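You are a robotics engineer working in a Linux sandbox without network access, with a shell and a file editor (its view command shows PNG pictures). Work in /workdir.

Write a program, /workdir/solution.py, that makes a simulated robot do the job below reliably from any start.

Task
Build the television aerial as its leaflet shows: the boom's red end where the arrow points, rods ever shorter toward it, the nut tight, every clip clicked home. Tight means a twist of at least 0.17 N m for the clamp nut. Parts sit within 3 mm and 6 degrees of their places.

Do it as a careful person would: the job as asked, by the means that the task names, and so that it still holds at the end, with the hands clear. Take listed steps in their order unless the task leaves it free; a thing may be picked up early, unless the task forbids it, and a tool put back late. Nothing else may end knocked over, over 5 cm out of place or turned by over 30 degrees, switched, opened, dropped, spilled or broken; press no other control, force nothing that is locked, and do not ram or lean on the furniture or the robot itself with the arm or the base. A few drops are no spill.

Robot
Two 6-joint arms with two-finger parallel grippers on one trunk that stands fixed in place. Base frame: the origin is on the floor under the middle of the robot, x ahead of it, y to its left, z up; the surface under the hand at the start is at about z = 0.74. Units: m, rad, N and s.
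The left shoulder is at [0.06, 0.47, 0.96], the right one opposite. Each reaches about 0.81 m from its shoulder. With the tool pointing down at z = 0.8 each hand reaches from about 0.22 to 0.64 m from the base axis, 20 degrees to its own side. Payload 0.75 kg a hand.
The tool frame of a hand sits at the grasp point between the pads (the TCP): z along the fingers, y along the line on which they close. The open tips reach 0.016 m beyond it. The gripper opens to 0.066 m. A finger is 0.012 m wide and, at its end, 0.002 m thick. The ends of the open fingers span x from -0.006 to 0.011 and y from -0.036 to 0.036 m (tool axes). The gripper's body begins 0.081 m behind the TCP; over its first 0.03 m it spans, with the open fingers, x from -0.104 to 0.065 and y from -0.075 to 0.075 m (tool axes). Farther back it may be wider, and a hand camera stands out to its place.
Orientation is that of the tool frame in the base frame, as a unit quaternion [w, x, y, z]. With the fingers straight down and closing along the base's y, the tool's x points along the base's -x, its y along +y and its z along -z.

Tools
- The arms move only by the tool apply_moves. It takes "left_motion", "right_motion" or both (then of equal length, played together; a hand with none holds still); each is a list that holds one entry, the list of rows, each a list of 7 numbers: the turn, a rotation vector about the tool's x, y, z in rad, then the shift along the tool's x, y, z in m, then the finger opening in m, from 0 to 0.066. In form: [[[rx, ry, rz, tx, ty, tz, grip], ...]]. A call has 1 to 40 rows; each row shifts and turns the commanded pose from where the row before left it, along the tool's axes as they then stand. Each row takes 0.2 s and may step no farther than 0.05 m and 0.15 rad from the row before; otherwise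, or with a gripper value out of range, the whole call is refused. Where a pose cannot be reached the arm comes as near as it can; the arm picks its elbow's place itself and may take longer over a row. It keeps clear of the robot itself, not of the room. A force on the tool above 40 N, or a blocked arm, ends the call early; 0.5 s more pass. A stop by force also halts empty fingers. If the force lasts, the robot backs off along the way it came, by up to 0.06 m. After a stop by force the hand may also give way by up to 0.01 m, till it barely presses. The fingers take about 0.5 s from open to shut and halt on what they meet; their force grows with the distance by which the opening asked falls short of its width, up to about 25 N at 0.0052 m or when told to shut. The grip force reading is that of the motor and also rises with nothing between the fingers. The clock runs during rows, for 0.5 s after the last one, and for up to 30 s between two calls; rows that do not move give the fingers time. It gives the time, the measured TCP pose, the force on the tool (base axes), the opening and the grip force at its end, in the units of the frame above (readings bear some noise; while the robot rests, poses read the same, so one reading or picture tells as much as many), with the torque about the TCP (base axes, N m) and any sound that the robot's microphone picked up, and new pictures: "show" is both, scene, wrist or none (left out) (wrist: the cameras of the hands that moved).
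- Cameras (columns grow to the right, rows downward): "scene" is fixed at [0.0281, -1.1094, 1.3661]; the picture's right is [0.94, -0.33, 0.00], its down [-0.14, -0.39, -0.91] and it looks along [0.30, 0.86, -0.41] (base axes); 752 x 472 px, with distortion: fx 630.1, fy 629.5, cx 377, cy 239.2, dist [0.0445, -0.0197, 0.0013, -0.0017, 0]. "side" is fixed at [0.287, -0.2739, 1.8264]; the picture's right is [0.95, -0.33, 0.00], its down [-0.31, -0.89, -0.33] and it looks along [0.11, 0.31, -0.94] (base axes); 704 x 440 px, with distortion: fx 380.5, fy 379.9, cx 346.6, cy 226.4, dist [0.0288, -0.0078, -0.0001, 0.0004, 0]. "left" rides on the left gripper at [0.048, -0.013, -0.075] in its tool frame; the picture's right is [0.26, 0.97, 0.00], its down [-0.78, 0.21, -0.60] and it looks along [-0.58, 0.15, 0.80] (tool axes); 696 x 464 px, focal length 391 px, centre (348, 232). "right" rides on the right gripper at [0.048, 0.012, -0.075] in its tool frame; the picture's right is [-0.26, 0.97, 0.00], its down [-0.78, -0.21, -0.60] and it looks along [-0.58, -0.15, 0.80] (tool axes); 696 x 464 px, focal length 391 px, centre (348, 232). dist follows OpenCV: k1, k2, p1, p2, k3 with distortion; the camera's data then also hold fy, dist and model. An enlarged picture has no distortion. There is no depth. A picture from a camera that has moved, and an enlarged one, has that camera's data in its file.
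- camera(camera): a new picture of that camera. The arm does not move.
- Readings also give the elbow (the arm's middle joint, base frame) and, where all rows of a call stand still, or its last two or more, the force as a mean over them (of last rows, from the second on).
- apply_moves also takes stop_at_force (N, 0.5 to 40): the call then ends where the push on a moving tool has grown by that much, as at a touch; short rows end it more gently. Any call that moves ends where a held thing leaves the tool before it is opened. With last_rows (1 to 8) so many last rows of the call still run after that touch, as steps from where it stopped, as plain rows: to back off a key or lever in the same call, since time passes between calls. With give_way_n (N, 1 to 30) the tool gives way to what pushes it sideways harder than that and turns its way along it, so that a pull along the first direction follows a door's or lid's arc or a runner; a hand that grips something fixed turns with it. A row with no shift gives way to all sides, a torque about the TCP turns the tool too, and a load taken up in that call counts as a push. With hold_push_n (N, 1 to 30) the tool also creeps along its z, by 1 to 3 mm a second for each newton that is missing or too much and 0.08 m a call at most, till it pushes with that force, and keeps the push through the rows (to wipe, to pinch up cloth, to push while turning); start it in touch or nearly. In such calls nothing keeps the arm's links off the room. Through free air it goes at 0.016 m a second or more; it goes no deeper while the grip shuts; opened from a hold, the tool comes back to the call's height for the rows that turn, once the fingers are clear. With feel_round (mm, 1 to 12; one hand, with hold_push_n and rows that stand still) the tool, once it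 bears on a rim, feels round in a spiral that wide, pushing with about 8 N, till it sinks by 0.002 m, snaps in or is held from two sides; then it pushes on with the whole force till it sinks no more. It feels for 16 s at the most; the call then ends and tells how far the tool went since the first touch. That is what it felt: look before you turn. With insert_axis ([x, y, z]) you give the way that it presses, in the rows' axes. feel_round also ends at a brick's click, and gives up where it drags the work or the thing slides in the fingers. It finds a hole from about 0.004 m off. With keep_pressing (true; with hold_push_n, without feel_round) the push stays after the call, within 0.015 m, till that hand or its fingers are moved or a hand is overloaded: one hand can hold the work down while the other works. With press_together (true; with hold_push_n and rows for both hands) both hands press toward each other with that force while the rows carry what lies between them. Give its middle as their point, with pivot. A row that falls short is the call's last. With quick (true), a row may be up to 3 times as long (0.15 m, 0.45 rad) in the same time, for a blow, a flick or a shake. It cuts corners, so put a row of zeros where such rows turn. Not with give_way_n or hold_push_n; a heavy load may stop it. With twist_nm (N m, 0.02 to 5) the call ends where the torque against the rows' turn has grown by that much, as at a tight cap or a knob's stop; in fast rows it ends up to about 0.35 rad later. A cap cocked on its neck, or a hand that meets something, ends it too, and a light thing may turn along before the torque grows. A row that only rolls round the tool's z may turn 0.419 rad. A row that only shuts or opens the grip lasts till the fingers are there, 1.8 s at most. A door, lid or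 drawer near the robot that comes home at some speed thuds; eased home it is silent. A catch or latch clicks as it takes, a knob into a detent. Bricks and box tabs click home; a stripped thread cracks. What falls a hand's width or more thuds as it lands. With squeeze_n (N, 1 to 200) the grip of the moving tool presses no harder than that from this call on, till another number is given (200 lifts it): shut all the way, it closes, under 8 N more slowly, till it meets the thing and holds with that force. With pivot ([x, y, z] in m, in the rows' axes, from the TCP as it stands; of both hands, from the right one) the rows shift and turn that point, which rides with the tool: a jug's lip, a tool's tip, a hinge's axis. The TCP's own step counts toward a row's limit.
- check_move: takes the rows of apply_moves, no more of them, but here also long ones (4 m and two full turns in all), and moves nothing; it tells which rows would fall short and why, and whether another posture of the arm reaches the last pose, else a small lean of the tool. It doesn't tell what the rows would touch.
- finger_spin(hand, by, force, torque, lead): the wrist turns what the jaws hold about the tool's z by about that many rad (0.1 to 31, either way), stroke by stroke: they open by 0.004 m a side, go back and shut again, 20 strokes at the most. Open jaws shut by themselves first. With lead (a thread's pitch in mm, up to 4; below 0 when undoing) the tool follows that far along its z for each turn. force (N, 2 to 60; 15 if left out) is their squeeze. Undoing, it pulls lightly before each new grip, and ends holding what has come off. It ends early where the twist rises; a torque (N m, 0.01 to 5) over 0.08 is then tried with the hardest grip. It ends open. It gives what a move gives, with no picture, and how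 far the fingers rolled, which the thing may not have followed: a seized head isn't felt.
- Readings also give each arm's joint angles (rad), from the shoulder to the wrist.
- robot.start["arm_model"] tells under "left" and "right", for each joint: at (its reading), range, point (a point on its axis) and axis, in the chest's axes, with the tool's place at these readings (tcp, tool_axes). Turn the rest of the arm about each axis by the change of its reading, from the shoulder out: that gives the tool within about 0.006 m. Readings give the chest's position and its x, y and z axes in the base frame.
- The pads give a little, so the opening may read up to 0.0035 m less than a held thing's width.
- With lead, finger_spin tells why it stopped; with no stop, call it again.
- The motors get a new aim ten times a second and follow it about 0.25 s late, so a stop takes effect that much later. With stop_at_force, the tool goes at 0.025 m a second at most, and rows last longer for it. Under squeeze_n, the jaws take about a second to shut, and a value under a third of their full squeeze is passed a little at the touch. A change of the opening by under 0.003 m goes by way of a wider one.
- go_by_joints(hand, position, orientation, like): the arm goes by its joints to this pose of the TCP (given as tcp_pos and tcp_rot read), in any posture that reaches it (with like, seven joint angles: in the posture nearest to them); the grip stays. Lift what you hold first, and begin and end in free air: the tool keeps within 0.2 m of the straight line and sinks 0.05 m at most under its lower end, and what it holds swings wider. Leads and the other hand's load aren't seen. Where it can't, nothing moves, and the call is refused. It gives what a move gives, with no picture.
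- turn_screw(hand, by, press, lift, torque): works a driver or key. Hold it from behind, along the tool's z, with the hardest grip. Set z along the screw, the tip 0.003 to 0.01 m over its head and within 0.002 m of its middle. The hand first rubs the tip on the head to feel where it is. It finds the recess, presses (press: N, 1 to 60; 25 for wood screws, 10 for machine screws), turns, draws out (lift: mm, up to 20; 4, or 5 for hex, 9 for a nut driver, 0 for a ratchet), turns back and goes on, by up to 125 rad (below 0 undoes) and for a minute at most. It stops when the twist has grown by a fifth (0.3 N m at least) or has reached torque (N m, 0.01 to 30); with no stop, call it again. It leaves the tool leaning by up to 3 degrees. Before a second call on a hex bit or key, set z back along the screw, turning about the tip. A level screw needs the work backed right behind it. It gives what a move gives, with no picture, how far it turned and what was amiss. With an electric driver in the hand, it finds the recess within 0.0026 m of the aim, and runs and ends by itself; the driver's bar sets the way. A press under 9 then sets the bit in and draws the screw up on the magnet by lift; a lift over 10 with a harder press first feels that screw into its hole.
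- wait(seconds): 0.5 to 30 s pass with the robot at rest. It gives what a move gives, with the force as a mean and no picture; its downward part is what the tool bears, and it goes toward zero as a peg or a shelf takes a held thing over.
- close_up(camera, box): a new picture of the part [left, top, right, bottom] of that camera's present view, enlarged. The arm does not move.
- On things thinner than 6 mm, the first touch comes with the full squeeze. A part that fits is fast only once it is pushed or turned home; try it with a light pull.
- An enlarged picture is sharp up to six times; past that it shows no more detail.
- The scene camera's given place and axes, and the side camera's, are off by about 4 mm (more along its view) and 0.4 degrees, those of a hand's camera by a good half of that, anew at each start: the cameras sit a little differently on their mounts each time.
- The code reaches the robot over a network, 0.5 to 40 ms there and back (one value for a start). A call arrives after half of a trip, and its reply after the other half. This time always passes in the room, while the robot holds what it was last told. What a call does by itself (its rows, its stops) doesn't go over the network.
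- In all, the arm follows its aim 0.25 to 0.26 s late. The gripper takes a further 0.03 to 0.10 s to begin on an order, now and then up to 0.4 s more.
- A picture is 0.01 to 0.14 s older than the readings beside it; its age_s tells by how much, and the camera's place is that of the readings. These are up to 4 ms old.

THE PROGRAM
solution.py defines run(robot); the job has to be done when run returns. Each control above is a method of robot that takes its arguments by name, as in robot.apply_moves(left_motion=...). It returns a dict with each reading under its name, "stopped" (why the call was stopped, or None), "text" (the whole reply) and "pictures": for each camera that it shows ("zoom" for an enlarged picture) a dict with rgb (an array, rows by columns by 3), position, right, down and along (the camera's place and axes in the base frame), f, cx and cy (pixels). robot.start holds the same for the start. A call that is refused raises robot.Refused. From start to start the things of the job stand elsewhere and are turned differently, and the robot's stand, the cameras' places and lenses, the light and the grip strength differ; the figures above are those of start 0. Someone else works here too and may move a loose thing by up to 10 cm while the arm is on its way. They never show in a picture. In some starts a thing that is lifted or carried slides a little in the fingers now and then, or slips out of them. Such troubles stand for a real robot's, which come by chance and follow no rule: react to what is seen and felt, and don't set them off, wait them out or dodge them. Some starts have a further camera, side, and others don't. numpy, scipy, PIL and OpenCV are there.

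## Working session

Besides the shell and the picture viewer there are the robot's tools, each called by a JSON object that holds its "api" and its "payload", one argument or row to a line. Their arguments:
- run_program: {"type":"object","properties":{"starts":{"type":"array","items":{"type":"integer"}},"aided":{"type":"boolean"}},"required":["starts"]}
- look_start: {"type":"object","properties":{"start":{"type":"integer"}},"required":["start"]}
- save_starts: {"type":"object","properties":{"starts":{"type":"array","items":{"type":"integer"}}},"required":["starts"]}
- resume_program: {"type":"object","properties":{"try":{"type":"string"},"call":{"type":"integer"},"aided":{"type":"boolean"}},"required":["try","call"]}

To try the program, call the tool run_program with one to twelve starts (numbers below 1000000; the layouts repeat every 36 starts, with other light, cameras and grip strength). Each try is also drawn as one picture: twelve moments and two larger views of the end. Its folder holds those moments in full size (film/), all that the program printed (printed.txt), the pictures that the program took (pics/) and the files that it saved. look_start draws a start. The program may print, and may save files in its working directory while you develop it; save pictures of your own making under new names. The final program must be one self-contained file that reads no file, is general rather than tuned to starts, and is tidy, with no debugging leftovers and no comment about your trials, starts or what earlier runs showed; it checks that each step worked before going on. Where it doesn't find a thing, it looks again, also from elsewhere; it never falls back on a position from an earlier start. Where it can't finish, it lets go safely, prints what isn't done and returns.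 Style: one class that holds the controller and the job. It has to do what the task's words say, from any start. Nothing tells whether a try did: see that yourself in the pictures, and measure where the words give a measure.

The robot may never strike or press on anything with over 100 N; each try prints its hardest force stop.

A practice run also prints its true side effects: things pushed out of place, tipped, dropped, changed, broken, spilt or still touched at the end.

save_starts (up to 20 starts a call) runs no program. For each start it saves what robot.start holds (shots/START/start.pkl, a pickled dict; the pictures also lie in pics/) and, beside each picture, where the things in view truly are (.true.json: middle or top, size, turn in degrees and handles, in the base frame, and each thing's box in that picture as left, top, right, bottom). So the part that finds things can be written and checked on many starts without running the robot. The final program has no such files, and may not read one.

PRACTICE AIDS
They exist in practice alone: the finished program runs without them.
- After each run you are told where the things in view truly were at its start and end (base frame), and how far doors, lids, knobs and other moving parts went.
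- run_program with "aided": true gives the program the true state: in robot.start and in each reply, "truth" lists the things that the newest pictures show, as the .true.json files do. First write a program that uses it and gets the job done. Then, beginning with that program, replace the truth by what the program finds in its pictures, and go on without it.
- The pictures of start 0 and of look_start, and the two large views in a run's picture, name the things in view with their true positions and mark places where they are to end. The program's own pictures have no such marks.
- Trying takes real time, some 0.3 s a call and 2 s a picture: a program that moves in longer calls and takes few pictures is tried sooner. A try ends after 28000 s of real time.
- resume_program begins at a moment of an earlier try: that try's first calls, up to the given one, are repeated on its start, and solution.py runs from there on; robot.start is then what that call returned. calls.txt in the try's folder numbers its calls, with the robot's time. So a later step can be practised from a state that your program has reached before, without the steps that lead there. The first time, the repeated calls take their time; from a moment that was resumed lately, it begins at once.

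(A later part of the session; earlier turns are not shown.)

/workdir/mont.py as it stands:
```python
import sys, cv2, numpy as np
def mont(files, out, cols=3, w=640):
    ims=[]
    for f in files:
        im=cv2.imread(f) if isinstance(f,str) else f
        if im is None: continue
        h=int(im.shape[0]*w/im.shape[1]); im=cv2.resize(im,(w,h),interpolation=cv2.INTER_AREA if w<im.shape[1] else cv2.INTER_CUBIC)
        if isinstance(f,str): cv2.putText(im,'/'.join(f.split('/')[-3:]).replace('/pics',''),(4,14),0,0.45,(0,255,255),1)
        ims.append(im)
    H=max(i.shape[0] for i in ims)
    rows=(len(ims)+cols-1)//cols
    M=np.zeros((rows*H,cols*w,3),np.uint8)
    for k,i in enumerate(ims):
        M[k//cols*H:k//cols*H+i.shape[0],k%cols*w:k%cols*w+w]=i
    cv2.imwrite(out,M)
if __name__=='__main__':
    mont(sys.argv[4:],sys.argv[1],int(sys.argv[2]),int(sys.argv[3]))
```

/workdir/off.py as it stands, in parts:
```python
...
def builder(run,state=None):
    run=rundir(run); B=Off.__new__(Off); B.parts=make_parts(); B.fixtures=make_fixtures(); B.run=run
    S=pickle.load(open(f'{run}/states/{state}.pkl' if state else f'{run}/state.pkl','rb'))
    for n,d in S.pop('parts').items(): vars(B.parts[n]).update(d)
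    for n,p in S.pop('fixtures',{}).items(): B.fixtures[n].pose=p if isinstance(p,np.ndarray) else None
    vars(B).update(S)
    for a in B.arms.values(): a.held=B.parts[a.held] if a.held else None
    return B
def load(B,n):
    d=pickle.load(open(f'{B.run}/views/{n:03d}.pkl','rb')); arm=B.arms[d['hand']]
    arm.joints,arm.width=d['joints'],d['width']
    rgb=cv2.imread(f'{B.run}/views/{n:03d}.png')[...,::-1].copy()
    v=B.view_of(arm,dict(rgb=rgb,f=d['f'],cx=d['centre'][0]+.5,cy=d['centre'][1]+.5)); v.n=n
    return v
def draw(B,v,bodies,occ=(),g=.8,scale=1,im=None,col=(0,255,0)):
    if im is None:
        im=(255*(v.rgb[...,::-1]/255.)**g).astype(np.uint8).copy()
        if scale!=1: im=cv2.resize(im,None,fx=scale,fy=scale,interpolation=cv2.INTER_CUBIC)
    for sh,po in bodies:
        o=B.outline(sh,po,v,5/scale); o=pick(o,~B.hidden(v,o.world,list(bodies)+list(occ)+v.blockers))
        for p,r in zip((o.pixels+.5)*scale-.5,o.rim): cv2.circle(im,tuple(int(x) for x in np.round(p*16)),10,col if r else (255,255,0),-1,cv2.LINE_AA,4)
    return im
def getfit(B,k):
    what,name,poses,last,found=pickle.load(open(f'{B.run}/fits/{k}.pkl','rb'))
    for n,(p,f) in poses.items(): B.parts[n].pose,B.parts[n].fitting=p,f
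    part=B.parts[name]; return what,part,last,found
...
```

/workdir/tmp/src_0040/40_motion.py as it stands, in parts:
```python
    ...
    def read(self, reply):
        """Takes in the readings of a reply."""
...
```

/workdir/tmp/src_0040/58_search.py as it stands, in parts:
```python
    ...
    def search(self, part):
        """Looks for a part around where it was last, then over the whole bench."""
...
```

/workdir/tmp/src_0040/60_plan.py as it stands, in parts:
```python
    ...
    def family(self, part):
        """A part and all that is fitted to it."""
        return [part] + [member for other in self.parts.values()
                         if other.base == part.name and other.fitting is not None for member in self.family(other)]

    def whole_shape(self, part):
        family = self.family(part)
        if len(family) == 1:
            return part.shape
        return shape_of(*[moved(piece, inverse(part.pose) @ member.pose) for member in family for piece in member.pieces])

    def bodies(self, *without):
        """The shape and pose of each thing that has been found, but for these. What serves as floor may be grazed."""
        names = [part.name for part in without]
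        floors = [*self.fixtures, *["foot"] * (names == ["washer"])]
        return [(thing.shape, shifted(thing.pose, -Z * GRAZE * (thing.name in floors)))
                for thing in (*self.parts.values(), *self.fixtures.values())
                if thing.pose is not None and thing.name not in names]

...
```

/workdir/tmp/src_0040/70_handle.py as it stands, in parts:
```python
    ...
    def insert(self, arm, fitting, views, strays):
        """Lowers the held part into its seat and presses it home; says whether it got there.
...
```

View /workdir/tmp/m.png

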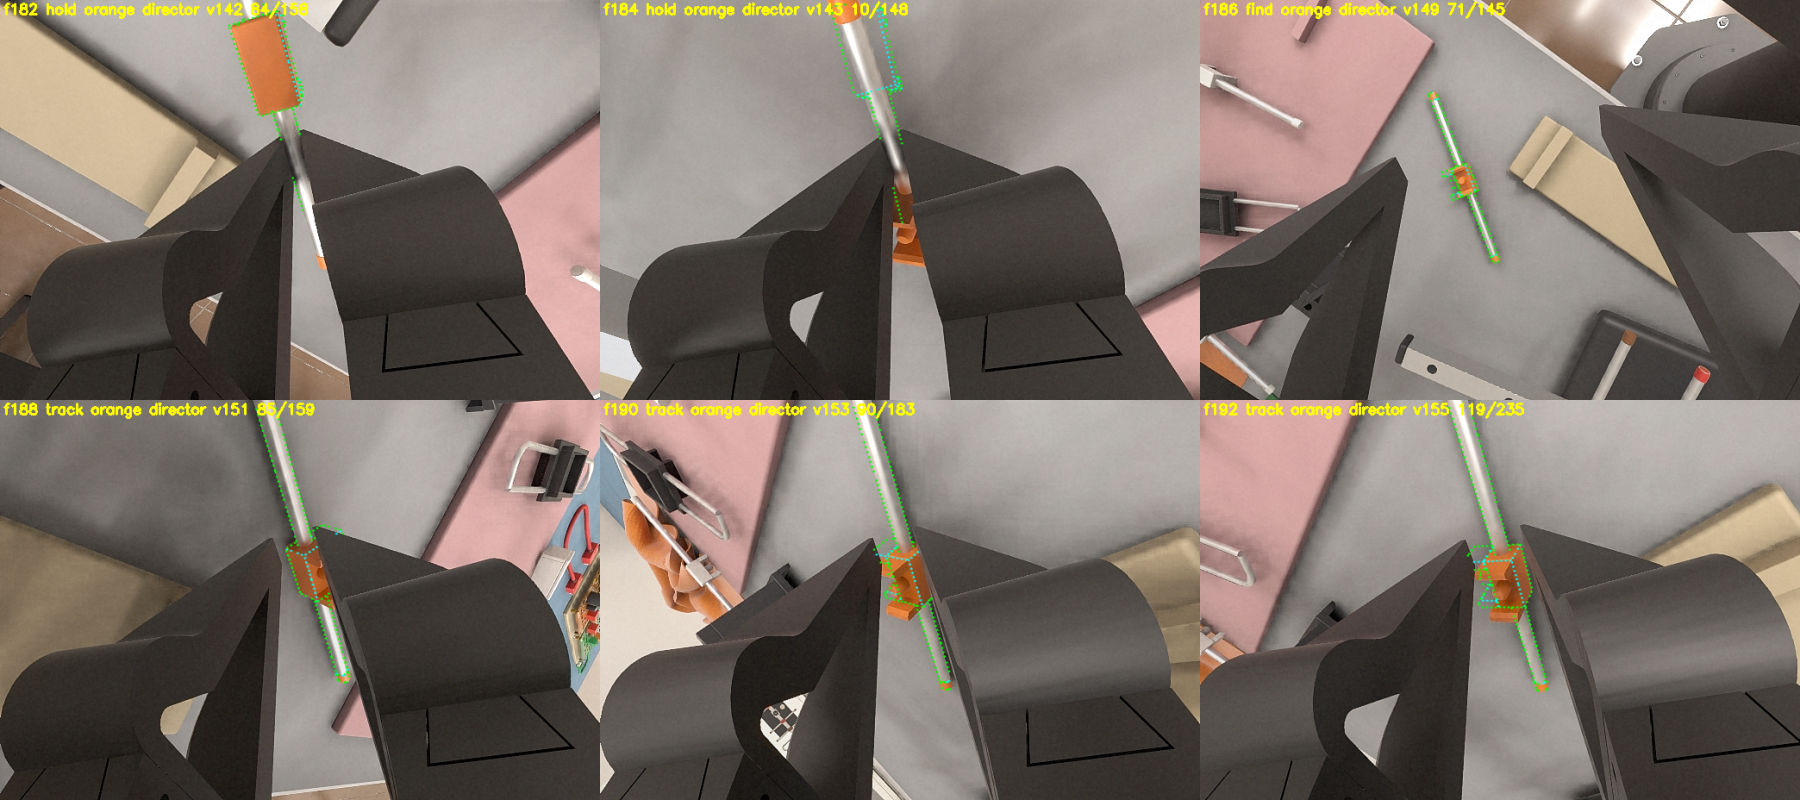

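```bash
cd /workdir && export OMP_NUM_THREADS=1 && for s in 4 7 9 10 11 12 14; do echo "== $s"; awk '/seat bracket/{p=1} /DONE bracket/{p=0} p' runs/044_start$s/log.txt | grep -v "settle\|SAVED\|  off\|gripped\|hold bracket\|track bracket" | cut -c1-130 | head -24; done
```

```text
== 4
[1014.9 c546] seat bracket right 11.2 [  3.7  50.6 -86.1]
[1032.0 c554]  f290 track foot v [206] 0.45 of 458 [ 0.3 -1.1  0.  -3.6 -1.1  4.6]
[1032.0 c554] sight bracket [-1.6  0.8 27.3  9.6 58.2 -6.7]
[1033.3 c556]  f292 track foot v [206, 207] 0.50 of 390 [ 0.4  1.  -0.3  1.5 -0.4  0.5]
[1033.3 c556] sight bracket [-2.6 -0.7 17.6 -3.9  4.9 -2.3]
[1034.8 c558]  f294 track foot v [207, 208] 0.50 of 387 [-0.3 -0.1 -0.1 -0.6  0.1  0.1]
[1034.8 c558] sight bracket [-1.4 -1.3 14.2 -4.7  1.5 -3.6]
[1036.2 c560]  f296 track foot v [208, 209] 0.46 of 395 [ 0.4  0.6  0.1  0.3  1.5 -1.1]
[1036.2 c560] sight bracket [-0.2 -0.6 11.2 -2.4 20.1  0.6]
[1038.5 c562]    slid bracket 0.584 0.659
[1038.5 c562]  f298 track foot v [209, 210] 0.38 of 346 [ 0.7  3.5 -1.3 -3.3  2.6  2. ]
[1038.5 c562] sight bracket [-4.2  1.2  1.4  2.  -1.2 -8.1]
[1041.8 c565]  f300 track foot v [210, 211] 0.40 of 409 [-0.3  1.1  0.3  1.9 -5.1  0.1]
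[1041.8 c565] sight bracket [-0.7  0.2 17.1  9.5  0.1 -1.6]
[1044.6 c567]  f302 track foot v [211, 212] 0.39 of 389 [ 0.5  1.7 -0.8  2.2  7.  -0.4]
[1044.6 c567] sight bracket [  1.2   0.4   7.9 -14.9  -4.1  -2.6]
[1046.5 c569]  f304 track foot v [212, 213] 0.31 of 390 [-0.1 -0.2  0.9  6.7 -2.7  1.2]
[1046.5 c569] TROUBLE the foot is not where it was
[1074.1 c581]  f306 find foot v [218, 219] 0.66 of 1657 [0.]
[1074.1 c581] seat bracket right 12.5 [  2.8  50.2 -86.5]
[1110.3 c591]  f311 track foot v [223] 0.50 of 506 [ 2.  -0.8  1.2  2.7 -4.3 -3.9]
[1110.3 c591] sight bracket [ 0.5 -0.1 31.7  0.7 11.8  8.9]
[1111.6 c593]  f313 track foot v [223, 224] 0.52 of 393 [-0.2  0.7 -0.2  1.1 -0.4  0.5]
[1111.6 c593] sight bracket [-2.4 -0.3 17.2 -0.9  3.   4.4]
== 7
[937.3 c499] seat bracket right 0.243 [   0.3    0.1 -100. ]
[954.4 c506]  f268 track foot v [191] 0.62 of 148 [-0.5  0.5  0.   0.7  4.7  3.3]
[954.4 c506] sight bracket [ 0.3  0.8 32.4 -4.3 -1.8 -3. ]
[955.6 c508]  f270 track foot v [191, 192] 0.64 of 159 [-0.2 -0.  -0.   0.2 -0.6  0.7]
[955.6 c508] sight bracket [ 1.2 -0.3 17.5 -4.4 -3.5 -3.7]
[958.2 c509]    ROBOT ['heard: snap']
[962.2 c513]  f271 track foot v [193] 0.68 of 462 [ 0.1 -0.6  0.4 -0.7  0.5 -2.5]
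[962.2 c513]  f272 check bracket v [193] 0.70 of 380 [-0.1  0.  -0.2 -0.3  0.4  1.2]
== 9
[1014.6 c573] seat bracket right 0.122 [   0.5   -0.  -100. ]
[1030.4 c581]  f327 track foot v [226] 0.42 of 385 [-0.4  0.1 -0.9  0.8  2.8 -0.3]
[1030.4 c581] sight bracket [ 1.4 -0.5 33.4 -2.8 -0.8 -0.1]
[1031.8 c583]  f329 track foot v [226, 227] 0.42 of 339 [ 0.2  0.2 -0.1  0.3 -2.6 -0.2]
[1031.8 c583] sight bracket [ 1.8 -0.9 17.7  2.1  1.4  1.4]
[1033.0 c585]  f331 track foot v [227, 228] 0.41 of 300 [ 0.3  0.6  0.4  1.9  1.5 -1.4]
[1033.0 c585] sight bracket [ 0.1  0.4 14.5 -1.8  2.1  2.8]
[1035.6 c587]  f333 track foot v [228, 229] 0.39 of 234 [-0.2 -0.4 -0.1  0.6  3.6 -0.1]
[1035.6 c587] sight bracket [ 0.   0.5  1.  -3.8 -6.6  5.8]
[1037.2 c588]    ROBOT ['heard: snap']
[1042.1 c592]  f334 track foot v [230] 0.56 of 1497 [-0.  -0.3  0.1 -2.4 -7.9  2.9]
[1042.1 c592]  f335 check bracket v [230] 0.61 of 389 [-0.  -0.1 -0.3 -1.7  0.8  5.5]
== 10
[996.3 c540] seat bracket right 0.434 [   0.6    0.4 -100. ]
[1011.4 c547]  f310 track foot v [216] 0.56 of 280 [ 0.  -0.7 -0.5 -2.7  2.8 -4.2]
[1011.4 c547] sight bracket [ 1.  -2.  32.  -4.3 -8.2  4.7]
[1012.6 c549]  f312 track foot v [216, 217] 0.46 of 285 [-0.4  1.  -1.1  2.1  2.   2.4]
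[1012.6 c549] sight bracket [-1.2 -0.5 18.3  0.8  2.6 -6.7]
[1015.4 c551]  f314 track foot v [217, 218] 0.28 of 258 [-0.3  1.3 -0.3  5.6  2.2  6.7]
[1015.4 c551] TROUBLE the foot is not where it was
[1043.0 c563]  f316 find foot v [223, 224] 0.59 of 1733 [0.]
[1043.0 c563] seat bracket right 0.507 [  0.6 -13.  -99.1]
[1077.7 c571]  f321 track foot v [228] 0.62 of 78 [ 0.8 -1.8  2.2 -0.8  9.1 -7.7]
[1077.7 c571] sight bracket [ 1.6 -0.4 30.  -8.3 -5.2  9.9]
[1078.8 c573]  f323 track foot v [228, 229] 0.62 of 82 [-0.5  0.3  0.2  2.   1.7  1.7]
[1078.8 c573] sight bracket [-0.4  0.3 16.8 -2.  -0.9 -2.6]
[1081.3 c575]  f325 track foot v [229, 230] 0.50 of 133 [ 0.5 -0.  -0.2 -1.4 -1.6 -0.9]
[1081.3 c575] sight bracket [ 0.3  0.   0.7  1.1 -3.7 -6.5]
[1082.6 c576]    ROBOT ['heard: snap']
[1086.5 c580]  f326 track foot v [231] 0.75 of 351 [ 1.1  0.2 -0.6  1.  -3.1 -4.1]
[1086.5 c580]  f327 check bracket v [231] 0.75 of 337 [ 0.1 -0.1  0.1 -1.7 -0.2 -1.4]
== 11
[1039.3 c552] seat bracket right 0.887 [  1.5  13.5 -99.1]
[1066.1 c562]    slid bracket 0.322 0.588
[1066.1 c562]  f312 track foot v [227] 0.47 of 208 [  1.5  -0.7  -0.9 -10.3   2.6  -7.7]
[1066.1 c562] sight bracket [-0.9 -1.8 27.3 -1.7 66.3  0. ]
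[1067.6 c564]  f314 track foot v [227, 228] 0.59 of 214 [-0.4 -0.1 -0.4  0.2 -1.4  3.3]
[1067.6 c564] sight bracket [-0.7 -0.2 17.1 -2.6  1.4 -1.6]
[1070.2 c566]  f316 track foot v [228, 229] 0.61 of 207 [ 0.   0.2  0.4  1.5  1.1 -0.2]
[1070.2 c566] sight bracket [-0.1 -0.2  0.4 -4.2 -0.4 -7.2]
[1071.5 c568]  f318 track foot v [229, 230] 0.59 of 206 [-0.4  0.1  0.1  0.5  1.7  1.4]
[1071.5 c568] sight bracket [-0.1 -0.2  0.3 -5.8 -0.3 -8.6]
[1073.0 c569]    ROBOT ['heard: snap']
[1078.1 c573]  f319 track foot v [231] 0.72 of 314 [ 1.2 -0.1 -0.8  2.  -3.1 -8.3]
[1078.1 c573]  f320 check bracket v [231] 0.75 of 292 [ 0.1 -0.   0.3 -0.2 -2.8 -3. ]
== 12
[1029.2 c576] seat bracket right 0.121 [   0.     0.3 -100. ]
[1040.8 c583]  f331 track foot v [226] 0.59 of 154 [ 0.6 -0.3 -0.3 -4.4 -3.5  2.1]
[1040.8 c583] sight bracket [ 2.2  0.2 33.   1.6 -6.6 -4. ]
[1042.2 c585]  f333 track foot v [226, 227] 0.60 of 153 [ 0.2 -0.3 -0.7 -1.   0.3 -2.2]
[1042.2 c585] sight bracket [ 0.3 -1.7 17.8 -1.6 -6.1 -5. ]
[1043.2 c587]  f335 track foot v [227, 228] 0.57 of 153 [ 0.4  0.1 -0.3 -2.1  0.9 -1. ]
[1043.2 c587] sight bracket [ 0.  -1.2 12.8 -2.5 -2.5 -1.4]
[1045.3 c589]  f337 track foot v [228, 229] 0.50 of 156 [-0.1  0.1  0.6  2.1 -1.6  0.4]
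[1045.3 c589] sight bracket [ 0.5 -0.3  1.4  2.3  2.6 -0.1]
[1046.7 c591]  f339 track foot v [229, 230] 0.52 of 155 [ 0.5  0.3  0.2  1.2  0.7 -1.8]
[1046.7 c591] sight bracket [ 0.2 -0.   0.5  1.2  3.8 -0.5]
[1048.1 c592]    ROBOT ['heard: snap']
[1052.1 c596]  f340 track foot v [231] 0.65 of 446 [-0.7 -0.7 -0.6 -1.2  2.1  3. ]
[1052.1 c596]  f341 check bracket v [231] 0.65 of 383 [-0.1  0.  -0.3  0.1  1.1 -0.2]
== 14
[1019.1 c539] seat bracket right 0.133 [  -0.2   -0.2 -100. ]
[1033.7 c546]  f303 track foot v [214] 0.48 of 360 [-0.1 -0.1 -1.8 -1.6 -1.7  2.4]
[1033.7 c546] sight bracket [ 0.8  0.9 36.1  0.2 -6.6 -3.5]
[1035.1 c548]  f305 track foot v [214, 215] 0.46 of 304 [0.1 0.5 0.  1.2 1.9 1.2]
[1035.1 c548] sight bracket [-0.1  0.4 18.4 -6.1 -3.5  1.8]
[1037.8 c550]  f307 track foot v [215, 216] 0.41 of 267 [ 0.  -0.3  0.1 -1.  -2.   2.4]
[1037.8 c550] sight bracket [ 0.2 -0.1  1.4  1.7  0.3 -4.5]
[1039.4 c551]    ROBOT ['heard: snap']
[1044.1 c555]  f308 track foot v [217] 0.61 of 1548 [ 0.3 -0.2  0.9  1.6 -0.2 -2.8]
[1044.1 c555]  f309 check bracket v [217] 0.65 of 407 [-0.  -0.  -0.1 -0.7 -0.6  1.4]
```

```bash
cd /workdir && export OMP_NUM_THREADS=1 && cat > tmp/b1.py <<'E'
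import sys; sys.path.insert(0,'/workdir')
from off import *
ims=[]
for run,ks in (('044_start9',(333,)),('044_start10',(314,)),('044_start4',(304,)),('044_start7',(270,))):
    B=builder(run)
    for k in ks:
        what,part,last,found=getfit(B,k); v=load(B,last[1][-1])
        im=draw(B,v,[(B.whole_shape(part),found.seen[-1])],B.bodies(*B.family(part)),g=.55,scale=1.3)
        ims.append(im)
mont(ims,'tmp/m.png',2,900)
E
python3 tmp/b1.py
```

```text
(no output)
```

View /workdir/tmp/m.png

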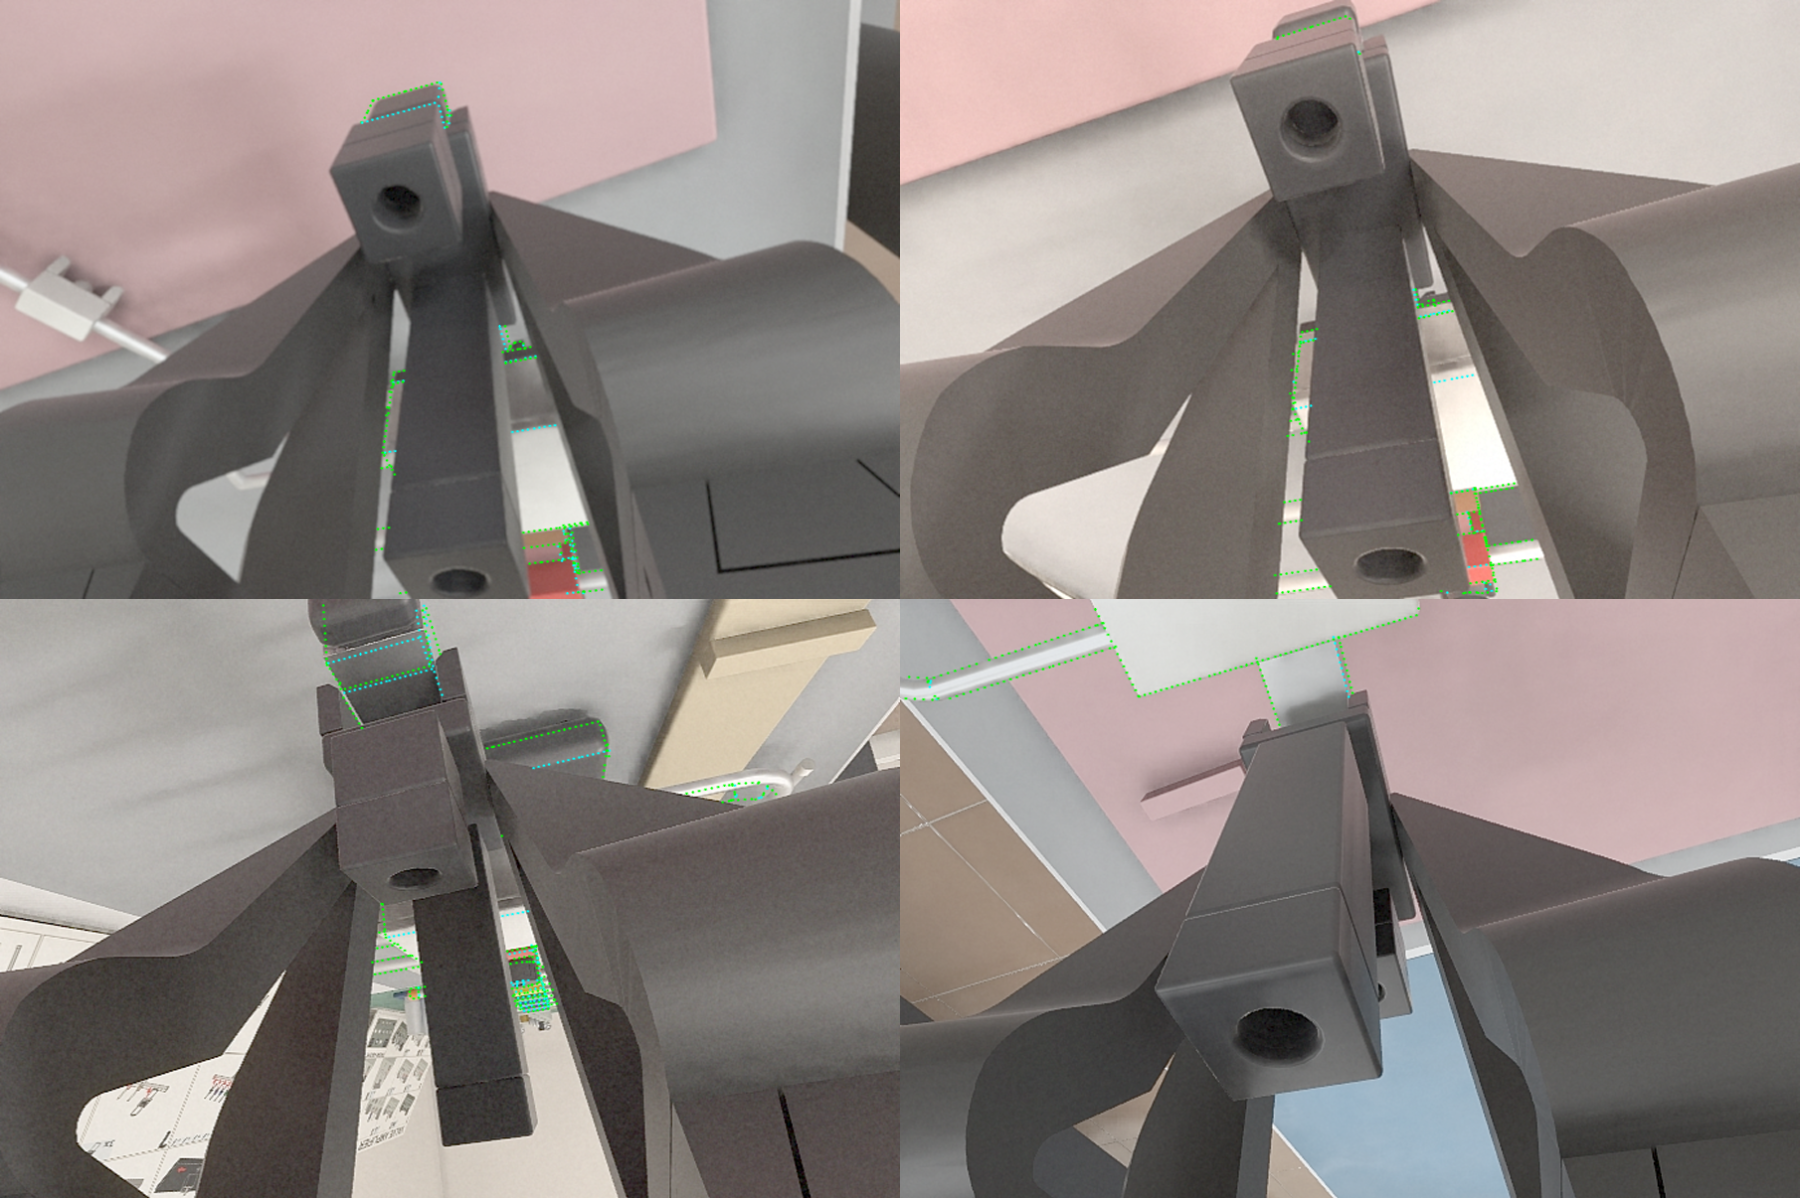

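```bash
cd /workdir && export OMP_NUM_THREADS=1 && cat > tmp/s1.py <<'E'
import glob,re,numpy as np
np.set_printoptions(precision=1,suppress=True,linewidth=200)
rows=[]
for d in sorted(glob.glob('runs/044_*')):
    L=open(d+'/log.txt').read().split('\n'); seq=[]
    for l in L:
        if 'settle' in l: seq.append([float(x) for x in re.findall(r'\[([^\]]*)\]',l)[1].split()][:3])
        elif seq:
            rows.append((d,l[:60],np.array(seq))); seq=[]
print(len(rows), np.bincount([len(r[2]) for r in rows]))
f=np.array([r[2][0] for r in rows]); print('first z pct',np.percentile(f[:,2],[0,1,5,25,50,75,95,99,100]))
for d,l,s in rows:
    if s[:,2].min()<-1.9 or len(s)==4: print(d[9:],l,s[:,2],np.abs(s[-1]).max())
E
python3 tmp/s1.py | cut -c1-150
```

```text
278 [  0 115  75  39  49]
first z pct [-74.  -73.3 -34.7  -1.2  -0.1   1.    3.2   4.9   6.7]
start10 [620.2 c291] gripped brown director 11 12 25.9 [ 1.8  3.  -1.3 -1.6] 1.6
start10 [653.0 c313] gripped orange director 4.6 6 26.4 [ 0.8  2.  -1.5  2.5] 2.5
start10 [684.2 c329] gripped orange director 11 12 25.9 [-1.4 -3.   2.4 -1.6] 1.9
start10 [797.2 c399] gripped blue director 4.3 6 26 [-2.8 -2.5 -2.2 -2.7] 3.0
start10 [860.7 c438] gripped purple director 11 12 25.9 [-0.9  0.6  0.7 -0.2] 1.1
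start11 [396.5 c202] stroke 5.39 0.0985 False 20.5 [-2.4 -1.2 -0.4] 0.5
start11 [485.4 c232] stroke 5.39 0.0199 False 19.6 [-0.7  2.2  0.3  0.9] 1.1
start11 [573.9 c261]    ROBOT ['stopped in row 38 (right hand): the  [ 0.4 -1.5  1.2  0.7] 0.7
start11 [621.5 c289] gripped red director 4.4 6 28.3 [ 3.1 -0.2  1.4  0.1] 0.5
start11 [752.0 c371] gripped orange director 4.6 6 28.3 [ 0.5 -0.3  2.4  0.1] 1.6
start11 [986.0 c513] gripped balun 13 14 28.3 [-2.7 -0.3] 0.3
start12 [84.7 c23] gripped boom 14.6 15 22.2 [-6.8  4.1 -1.3  1.7] 2.1
start12 [141.1 c52] gripped balun 13 14 22.6 [-1.9 -1.3 -1.2 -0.6] 0.8
start12 [294.8 c142] gripped nut 20.9 22 22.9 [-2.7 -2.8 -2.4 -2.8] 2.8
start12 [415.1 c189] stroke 5.39 0.087 False 19.6 [ 1.4  1.8  1.5 -0.5] 0.5
start12 [530.2 c242] torques [11.1 13.  11.   7.   8.1  6.9 11.  -3. [2.4 3.4 2.9 2.1] 2.4
start12 [577.4 c267] gripped red director 11.1 12 23.1 [ 1.9 -0.1  0.9  0.9] 0.9
start12 [740.1 c369] gripped green director 4.3 6 22.5 [-1.3  3.7  0.6 -4.1] 4.1
start12 [899.5 c468] gripped dipole 42 43 22.7 [ 1.6  1.2 -1.   3. ] 3.0
start12 [1091.7 c624] gripped high reflector 11.1 12 23.6 [ 6.1  1.3  4.  -0.9] 0.9
start14 [144.8 c49] gripped cover 38.2 39 29.1 [-2.4  2.7  1.2] 1.2
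start14 [173.7 c62] gripped knob 20.9 22 28.9 [-3.2  0.5] 0.6
start14 [225.1 c90] gripped foot 31.9 32 29.1 [ 2.8  2.1 -1.7  2.9] 2.9
start14 [288.3 c124] gripped boom 14.6 15 29 [-2.7 -1.3  3.  -3.2] 3.2
start14 [409.1 c217] stroke 5.4 0.000589 False 20.7 [-4.7 -0.3] 0.8
start14 [437.2 c227] stroke 5.39 0.0303 False 19.4 [ 4.6 -4.3  0.8] 1.0
start14 [598.8 c288] torques [26.  28.  29.1 31. ] [ 2.6 -1.3  4.2 -0.4] 0.8
start14 [623.2 c300] gripped red director 11 12 28.9 [2.1 2.  1.4 1.1] 1.1
start14 [790.4 c396] gripped green director 11 12 29.1 [-0.9 -2.3  0.2] 0.8
start14 [825.4 c416] gripped blue director 11 12 28.6 [-2.4 -0.1] 0.9
start14 [913.1 c472] gripped dipole 41.9 43 29.3 [ 2.3 -0.6  2.5  0.1] 1.1
start14 [974.7 c513] gripped cover 41.9 43 28.9 [ 1.5  2.1 -1.9  1. ] 1.0
start4 [83.0 c23] gripped high reflector 10.8 12 33.5 [ 1.4  2.  -1.7  1.1] 1.1
start4 [138.8 c52] gripped nut 20.6 22 33.2 [-1.5  1.8  1.3  0.9] 2.6
start4 [191.5 c77] gripped knob 20.6 22 32.9 [-3.1 -0.1] 0.5
start4 [282.2 c147] gripped nut 20.6 22 32.9 [-0.  -0.9  1.  -0.6] 1.0
start4 [723.7 c362] gripped orange director 10.8 12 33.2 [ 1.7  2.3 -2.1 -0.2] 0.9
start4 [763.1 c384] gripped yellow director 10.8 12 32.8 [-0.1  2.6 -3.1  0.3] 0.3
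start4 [805.1 c405] gripped green director 10.8 12 32.9 [-1.7  3.5  4.5  2. ] 2.0
start4 [1103.4 c588] gripped bracket 21.7 23 33.3 [-0.7 -0.1  1.2 -5. ] 5.0
start4 [1181.1 c625] gripped bracket 22.1 23 32.6 [-6.8  4.5 -3.5  4.5] 4.5
start7 [276.8 c131] gripped nut 19.9 22 32.7 [-3.5  2.2 -0.8] 0.8
start7 [311.2 c152] stroke 5.39 0.0688 False 19.3 [-3.6  0.8] 0.8
start7 [396.3 c180] stroke 5.39 0.0798 False 19.3 [ 2.5 -1.4 -1.5 -1.1] 1.1
start7 [583.2 c273] gripped brown director 4.3 6 33.4 [-1.8  0.8  2.5 -0.8] 0.8
start7 [652.3 c310] gripped orange director 10.8 12 32.8 [-5.6  3.3 -1.6  2.8] 2.8
start7 [751.9 c371] gripped blue director 10.8 12 33.1 [-3.4  1.7 -1.8  0.3] 0.3
start7 [809.5 c408] gripped grey director 4.3 6 32.8 [-3.1 -2.5 -2.5 -2.3] 2.3
start7 [863.4 c440] gripped dipole 41.8 43 33.6 [3.2 1.4 0.4 0.6] 0.6
start7 [892.1 c463] gripped balun 12.7 14 32.8 [1.4 0.5 1.7 0.8] 1.1
start7 [973.9 c520] gripped low reflector 10.8 12 33.6 [ 2.  -0.3  0.9 -1. ] 1.3
start8 [140.8 c51] gripped orange director 10.9 12 29.2 [-0.9  3.9 -2.3  3.1] 3.1
start8 [254.7 c110] gripped boom 14.7 15 28.4 [-2.4 -1. ] 1.0
start8 [362.9 c188] stroke 5.39 0.0307 False 20.8 [-2.5 -0.5] 0.5
start8 [585.2 c287] torques [36.8 38.8 22.9 41.8 38.9] [ 4.4 -2.   2.6  1.8] 1.8
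start8 [643.1 c324] gripped brown director 10.9 12 29.4 [ 4.4  1.   1.3 -0.8] 1.0
start8 [800.3 c399]    ROBOT ['stopped in row 4 (right hand): the f [-7.4] 7.4
start8 [817.0 c404]    ROBOT ['stopped in row 4 (right hand): the f [-3.3 -2.9] 2.9
start8 [831.7 c411] gripped orange director 4.5 6 29.3 [-3.6 -3.3 -2.8 -3. ] 3.0
start8 [884.3 c429]    ROBOT ["right hand out of reach, approached  [-71.4] 71.4
start8 [885.0 c430]    ROBOT ["right hand out of reach, approached  [-71.4] 71.4
start8 [885.8 c431]    ROBOT ["right hand out of reach, approached  [-71.3] 71.3
start8 [886.9 c432] gripped orange director 0 6 23 [-71.3] 71.3
start8 [920.8 c444]    ROBOT ["right hand out of reach, approached  [-74.] 74.0
start8 [921.8 c445]    ROBOT ["right hand out of reach, approached  [-74.] 74.0
start8 [922.5 c446]    ROBOT ["right hand out of reach, approached  [-73.7] 73.7
start8 [923.6 c447] gripped orange director 0 6 22.5 [-72.9] 72.9
start8 [1001.1 c464]    ROBOT ["right hand out of reach, approached [-34.6 -35.1] 35.1
start8 [1013.0 c466]    ROBOT ["right hand out of reach, approached [-35.1] 35.1
start8 [1013.9 c467] gripped orange director 0 6 22.9 [-35.5] 35.5
start8 [1047.1 c479]    ROBOT ["right hand out of reach, approached [-73.2] 73.2
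start8 [1047.8 c480]    ROBOT ["right hand out of reach, approached [-72.4] 72.4
start8 [1048.6 c481]    ROBOT ["right hand out of reach, approached [-72.4] 72.4
start8 [1049.7 c482] gripped orange director 0 6 21.1 [-72.4] 72.4
start9 [418.5 c192] stroke 5.39 0.0186 False 19.4 [2.6 1.1 1.6 0. ] 0.2
start9 [502.7 c235] torques [22. 12. 17. 12. 13. 10.  6.  6.  1. -3 [3.5 2.3 2.2 1.1] 1.1
start9 [555.4 c262] gripped red director 10.8 12 33.3 [ 0.1  2.6  4.  -1.9] 1.9
start9 [637.1 c311] gripped brown director 10.8 12 33.4 [3.2 0.4 1.6 1. ] 1.5
start9 [678.2 c342] gripped orange director 10.8 12 32.8 [ 3.2 -2.   3.6 -0.8] 1.3
```

```bash
cd /workdir && export OMP_NUM_THREADS=1 && p(){ echo "-- $1"; for c in $(seq $2 $3); do grep -E "^c$c " runs/044_start$1/readings.txt | cut -c1-150; grep -E " c$c\] +settle" runs/044_start$1/log.txt; done; }; p 4 619 625; p 7 304 310; p 14 118 124; p 12 363 369; sed -n 620,624p runs/044_start4/calls.txt | cut -c1-200
```

```text
-- 4
c619 1171.7 r [ 622.5 -181.8  823.5] F [3.1 2.1 4.1] T [ -7.  30. -10.] q [ 30.3  51.7  57.3 -19.   51.7  56.5] w 65.7 0
c620 1173.1 r [ 645.2 -186.1  779.5] F [-17.1 -10.6   3. ] T [ 21. -25.   7.] q [ 28.7  60.5  48.5 -18.4  51.2  54.9] w 40.6 0
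c621 1175.2 r [ 660.2 -185.5  765.5] F [ 8.3  4.9 -0.7] T [-13.  33.  -8.] q [ 27.9  65.9  40.3 -17.   53.   52.3] w 40.6 0
[1175.2 c621]    settle [-3.2 -1.7 -6.8 -3.7  6.8  1.3]
c622 1176.9 r [ 654.3 -188.9  754.2] F [ 8.3  4.9 -0.6] T [-17.  14.  -6.] q [ 27.8  65.2  43.8 -17.5  50.8  53.3] w 40.8 0
[1176.9 c622]    settle [ 2.7  1.7  4.5 -2.4 -2.6 -0.4]
c623 1178.5 r [ 660.  -186.5  762.2] F [-14.2  -8.5   1.2] T [ 24. -21.   8.] q [ 27.8  66.3  40.  -16.9  53.1  52. ] w 40.6 0
[1178.5 c623]    settle [-3.  -0.7 -3.5 -0.6  1.7 -0.2]
c624 1180.0 r [ 654.5 -188.1  754.2] F [-0.6 -0.4  0.8] T [ 30. -18.  12.] q [ 27.9  65.8  42.6 -17.4  51.8  52.8] w 40.6 0
[1180.0 c624]    settle [ 2.5  1.   4.5  5.  -6.6 -2.3]
c625 1181.1 r [ 654.2 -187.   754.2] F [ 6.   3.  -0.2] T [-21.  19.  -6.] q [ 28.   65.8  42.5 -17.2  51.8  52.8] w 22.1 33
-- 7
c305 644.4 l [601.3 283.8 793. ] F [-0.3  0.3  3.8] T [ 4. 26.  3.] q [-21.6  54.4  54.1   8.5  68.3 105.5] w 30.4 0
c306 646.4 l [604.5 285.4 774.2] F [-14.4   5.    1.8] T [ -5. -24.  -7.] q [-21.5  56.8  53.1   8.9  66.9 105.1] w 30.4 0
[646.4 c306]    settle [-0.6  1.8 -5.6 -1.   6.4 -1.2]
c307 648.0 l [601.7 287.4 765.3] F [-7.2  3.  -0.3] T [ 4. -7. -1.] q [-21.3  57.4  53.6   8.7  66.5 105.3] w 30.4 0
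[648.0 c307]    settle [ 2.2 -0.2  3.3 -3.1 -7.   0.2]
c308 649.5 l [604.4 286.3 770.3] F [ 4.1 -0.7 -0.7] T [12. 20.  7.] q [-21.3  57.4  52.7   8.6  67.1 105.3] w 30.4 0
[649.5 c308]    settle [-0.5  0.9 -1.6  0.5 -1.2 -2.1]
c309 651.1 l [603.3 287.3 765.8] F [13.9 -4.5 -1.8] T [ 5. 24.  3.] q [-21.2  57.4  53.6   8.6  66.1 105.2] w 30.4 0
[651.1 c309]    settle [ 0.6 -0.1  2.8  2.  -0.4 -3.3]
c310 652.3 l [603.2 287.3 765.7] F [-4.6  1.7  0.1] T [ -3. -20.  -6.] q [-21.2  57.4  53.6   8.6  66.1 105.2] w 10.8 33
-- 14
c118 279.0 r [330.5  60.9 851.2] F [2.4 1.9 4.7] T [-29.   9.   6.] q [ 60.1  46.8  58.3   9.2  61.6 149.6] w 65.5 0
c119 280.6 r [330.2  72.8 806.2] F [ -9.7 -16.9   2.5] T [-3. -4. -3.] q [ 60.5  52.9  55.4   9.9  58.5 149.4] w 32.6 0
c120 282.6 r [328.8  79.7 783.9] F [-4.3 -8.1 -1. ] T [18. -6. -4.] q [ 60.8  56.6  52.6  10.5  58.  149.5] w 32.6 0
[282.6 c120]    settle [-0.3  0.2 -2.7  0.1  1.1  0.8]
c121 284.1 r [328.6  81.3 782.5] F [ 4.5  7.7 -0.5] T [-20.  17.   9.] q [ 60.9  56.8  52.6  10.5  57.4 149.5] w 32.6 0
[284.1 c121]    settle [-0.1 -1.4 -1.3 -5.5  4.8  0.4]
c122 285.6 r [326.8  78.  778.1] F [ 4.4  7.1 -1.5] T [-8. 10.  1.] q [ 60.9  56.8  53.3  10.5  57.4 149.5] w 32.6 0
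[285.6 c122]    settle [ 1.7  1.9  3.   5.8 -1.4  0.4]
c123 287.2 r [328.4  81.6 784.3] F [-1.2 -2.6  0.4] T [-13.   1.   7.] q [ 60.9  57.   51.8  10.6  58.4 149.4] w 32.6 0
[287.2 c123]    settle [ 0.  -1.7 -3.2 -1.4 -0.2 -2.1]
c124 288.3 r [328.9  82.2 784.4] F [6.  9.7 0.5] T [-25.  27.   7.] q [ 60.9  57.   51.8  10.5  58.2 149.4] w 14.6 29
-- 12
c363 730.5 l [562.9  90.7 830.5] F [ 2.2 -1.7  3.7] T [24. 19. -1.] q [-38.1  49.   60.8  -0.6  44.7 126.7] w 65.9 0
c364 732.1 l [577.2  78.6 789.9] F [-13.9  12.    2.9] T [-6.  1. -1.] q [-38.2  57.1  53.1  -0.6  44.1 126.1] w 24.4 0
c365 734.3 l [585.1  71.7 769.2] F [-9.4  8.2 -0.1] T [-23. -14.   2.] q [-38.3  62.   47.4  -0.4  44.8 126.3] w 24.4 0
[734.3 c365]    settle [ 0.5 -0.2 -1.3 -1.7  3.2  2.5]
c366 735.9 l [585.8  71.3 764.2] F [ 14.1 -12.2  -2.2] T [24. 18. -2.] q [-38.2  63.   46.3  -0.6  45.2 126.2] w 24.4 0
[735.9 c366]    settle [-0.1  0.2  3.7 -2.3 -3.  -0.1]
c367 737.4 l [585.2  73.  767.3] F [ 12.9 -10.   -3.1] T [15. 29.  2.] q [-38.2  62.2  47.4  -0.3  44.9 126.3] w 24.4 0
[737.4 c367]    settle [ 0.5 -1.5  0.6 -5.8  1.   2.1]
c368 739.0 l [587.9  69.4 772. ] F [ 9.9 -8.1 -0.8] T [22. 20. -3.] q [-38.3  62.5  46.   -0.4  45.3 126.4] w 24.4 0
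[739.0 c368]    settle [-2.3  2.1 -4.1  2.1  9.6  4.6]
c369 740.1 l [587.5  70.  772.5] F [-10.2   8.1  -0.3] T [-18. -19.   1.] q [-38.3  62.4  46.   -0.4  45.6 126.4] w 4.3 22
620 1175.2 s apply_moves
621 1176.9 s apply_moves
622 1178.5 s apply_moves
623 1180.0 s apply_moves
624 1181.1 s apply_moves
```

```bash
cd /workdir && export OMP_NUM_THREADS=1 && cat > tmp/s2.py <<'E'
import glob,re,numpy as np
np.set_printoptions(precision=1,suppress=True,linewidth=200)
A=[];T=[]
for d in sorted(glob.glob('runs/044_*')):
    R={}
    for l in open(d+'/readings.txt'):
        g=re.findall(r'\[([^\]]*)\]',l); R.setdefault(int(l.split()[0][1:]),[]).append(([float(x) for x in g[0].split()],[float(x) for x in g[1].split()]))
    for l in open(d+'/log.txt'):
        m=re.search(r' c(\d+)\]',l)
        if not m: continue
        c=int(m[1])
        if c not in R: continue
        p,F=min(R[c],key=lambda r:r[0][2])
        if 'settle' in l:
            s=[float(x) for x in re.findall(r'\[([^\]]*)\]',l)[1].split()][:3]; A.append((s[2],F[2]))
            if F[2]>4.5 and s[2]>-20: print(d[9:],c,s,F,p)
        if ' track ' in l: T.append(F[2])
A=np.array(A); print(np.percentile(A[:,1],[0,5,50,90,95,99]), np.percentile(T,[0,5,50,90,95,99,100]))
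E
python3 tmp/s2.py | cut -c1-150
```

```text
start10 396 [-0.4, 3.0, -2.5] [-3.8, -2.8, 5.4] [585.0, 363.3, 762.4]
start10 397 [-0.1, 2.7, -2.2] [-5.9, -3.4, 5.7] [584.8, 363.6, 762.2]
start10 398 [-0.8, 3.0, -2.7] [1.2, -4.4, 5.2] [585.4, 363.2, 762.7]
start12 141 [0.0, -0.8, -2.8] [-2.0, -0.8, 6.5] [337.8, -195.8, 763.6]
start7 406 [-1.0, -1.6, -2.5] [-3.5, -0.6, 8.2] [413.5, 545.8, 760.9]
start7 407 [-0.8, -2.0, -2.3] [-1.0, 2.9, 8.1] [413.3, 546.2, 760.7]
start8 398 [4.9, -3.9, -7.4] [-17.7, -2.7, 19.0] [365.1, -292.1, 757.5]
start8 402 [1.2, -2.1, -3.3] [-9.7, -1.3, 12.6] [342.9, -325.8, 757.7]
start8 403 [0.8, -2.2, -2.9] [-17.1, 4.9, 19.5] [343.3, -325.7, 757.3]
start8 408 [-2.3, -0.9, -3.3] [-7.1, -4.0, 9.0] [350.2, -331.7, 759.2]
start8 409 [-2.1, -1.0, -2.8] [-5.8, 0.3, 15.6] [350.1, -331.6, 758.6]
start8 410 [-2.4, -0.8, -3.0] [-3.8, -2.2, 19.4] [350.4, -331.8, 758.8]
[-3.6 -2.8 -1.1  0.4  1.1  8.4] [-9.2 -7.7  3.3  5.3  5.6  6.1  7.9]
```

```bash
cd /workdir && grep -H "TROUBLE\|thud\|left the\|leaves" runs/03[5-8]_*/log.txt runs/044_*/log.txt | grep -i "slip\|fingers as\|thud\|left the\|leaves" | cut -c6-200; grep -n "settle(" src/*.py; grep -c "  slid [a-z]" runs/044_*/log.txt; grep -c "not where it was" runs/044_*/log.txt runs/038_*/log.txt
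```

```text
038_start11/log.txt:[318.3 c148] TROUBLE the washer has slipped out of the fingers
038_start14/log.txt:[81.9 c21] TROUBLE the boom has slipped out of the fingers
038_start14/log.txt:[83.0 c22]    ROBOT ['stopped in row 3 (left hand): the held thing left the tool; the commanded pose is now the measured one']
038_start14/log.txt:[83.0 c22] TROUBLE the arm was stopped: stopped in row 3 (left hand): the held thing left the tool; the commanded pose is now the measured one
044_start8/log.txt:[751.3 c383] TROUBLE the orange director is not in the fingers as it should be
src/40_motion.py:136:    def settle(self, arm, goal, tolerance=0.0012, tries=4):
src/70_handle.py:85:        self.settle(arm, part.pose @ grip.tool)
src/70_handle.py:299:            self.settle(arm, self.over_nut(arm, -STROKE / 2))
runs/044_start10/log.txt:1
runs/044_start11/log.txt:2
runs/044_start12/log.txt:2
runs/044_start14/log.txt:1
runs/044_start4/log.txt:3
runs/044_start7/log.txt:2
runs/044_start8/log.txt:2
runs/044_start9/log.txt:0
runs/044_start10/log.txt:1
runs/044_start11/log.txt:1
runs/044_start12/log.txt:0
runs/044_start14/log.txt:0
runs/044_start4/log.txt:2
runs/044_start7/log.txt:0
runs/044_start8/log.txt:3
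runs/044_start9/log.txt:0
runs/038_start1/log.txt:0
runs/038_start11/log.txt:0
runs/038_start14/log.txt:1
runs/038_start17/log.txt:0
runs/038_start2/log.txt:2
runs/038_start3/log.txt:0
runs/038_start5/log.txt:5
runs/038_start6/log.txt:2
```

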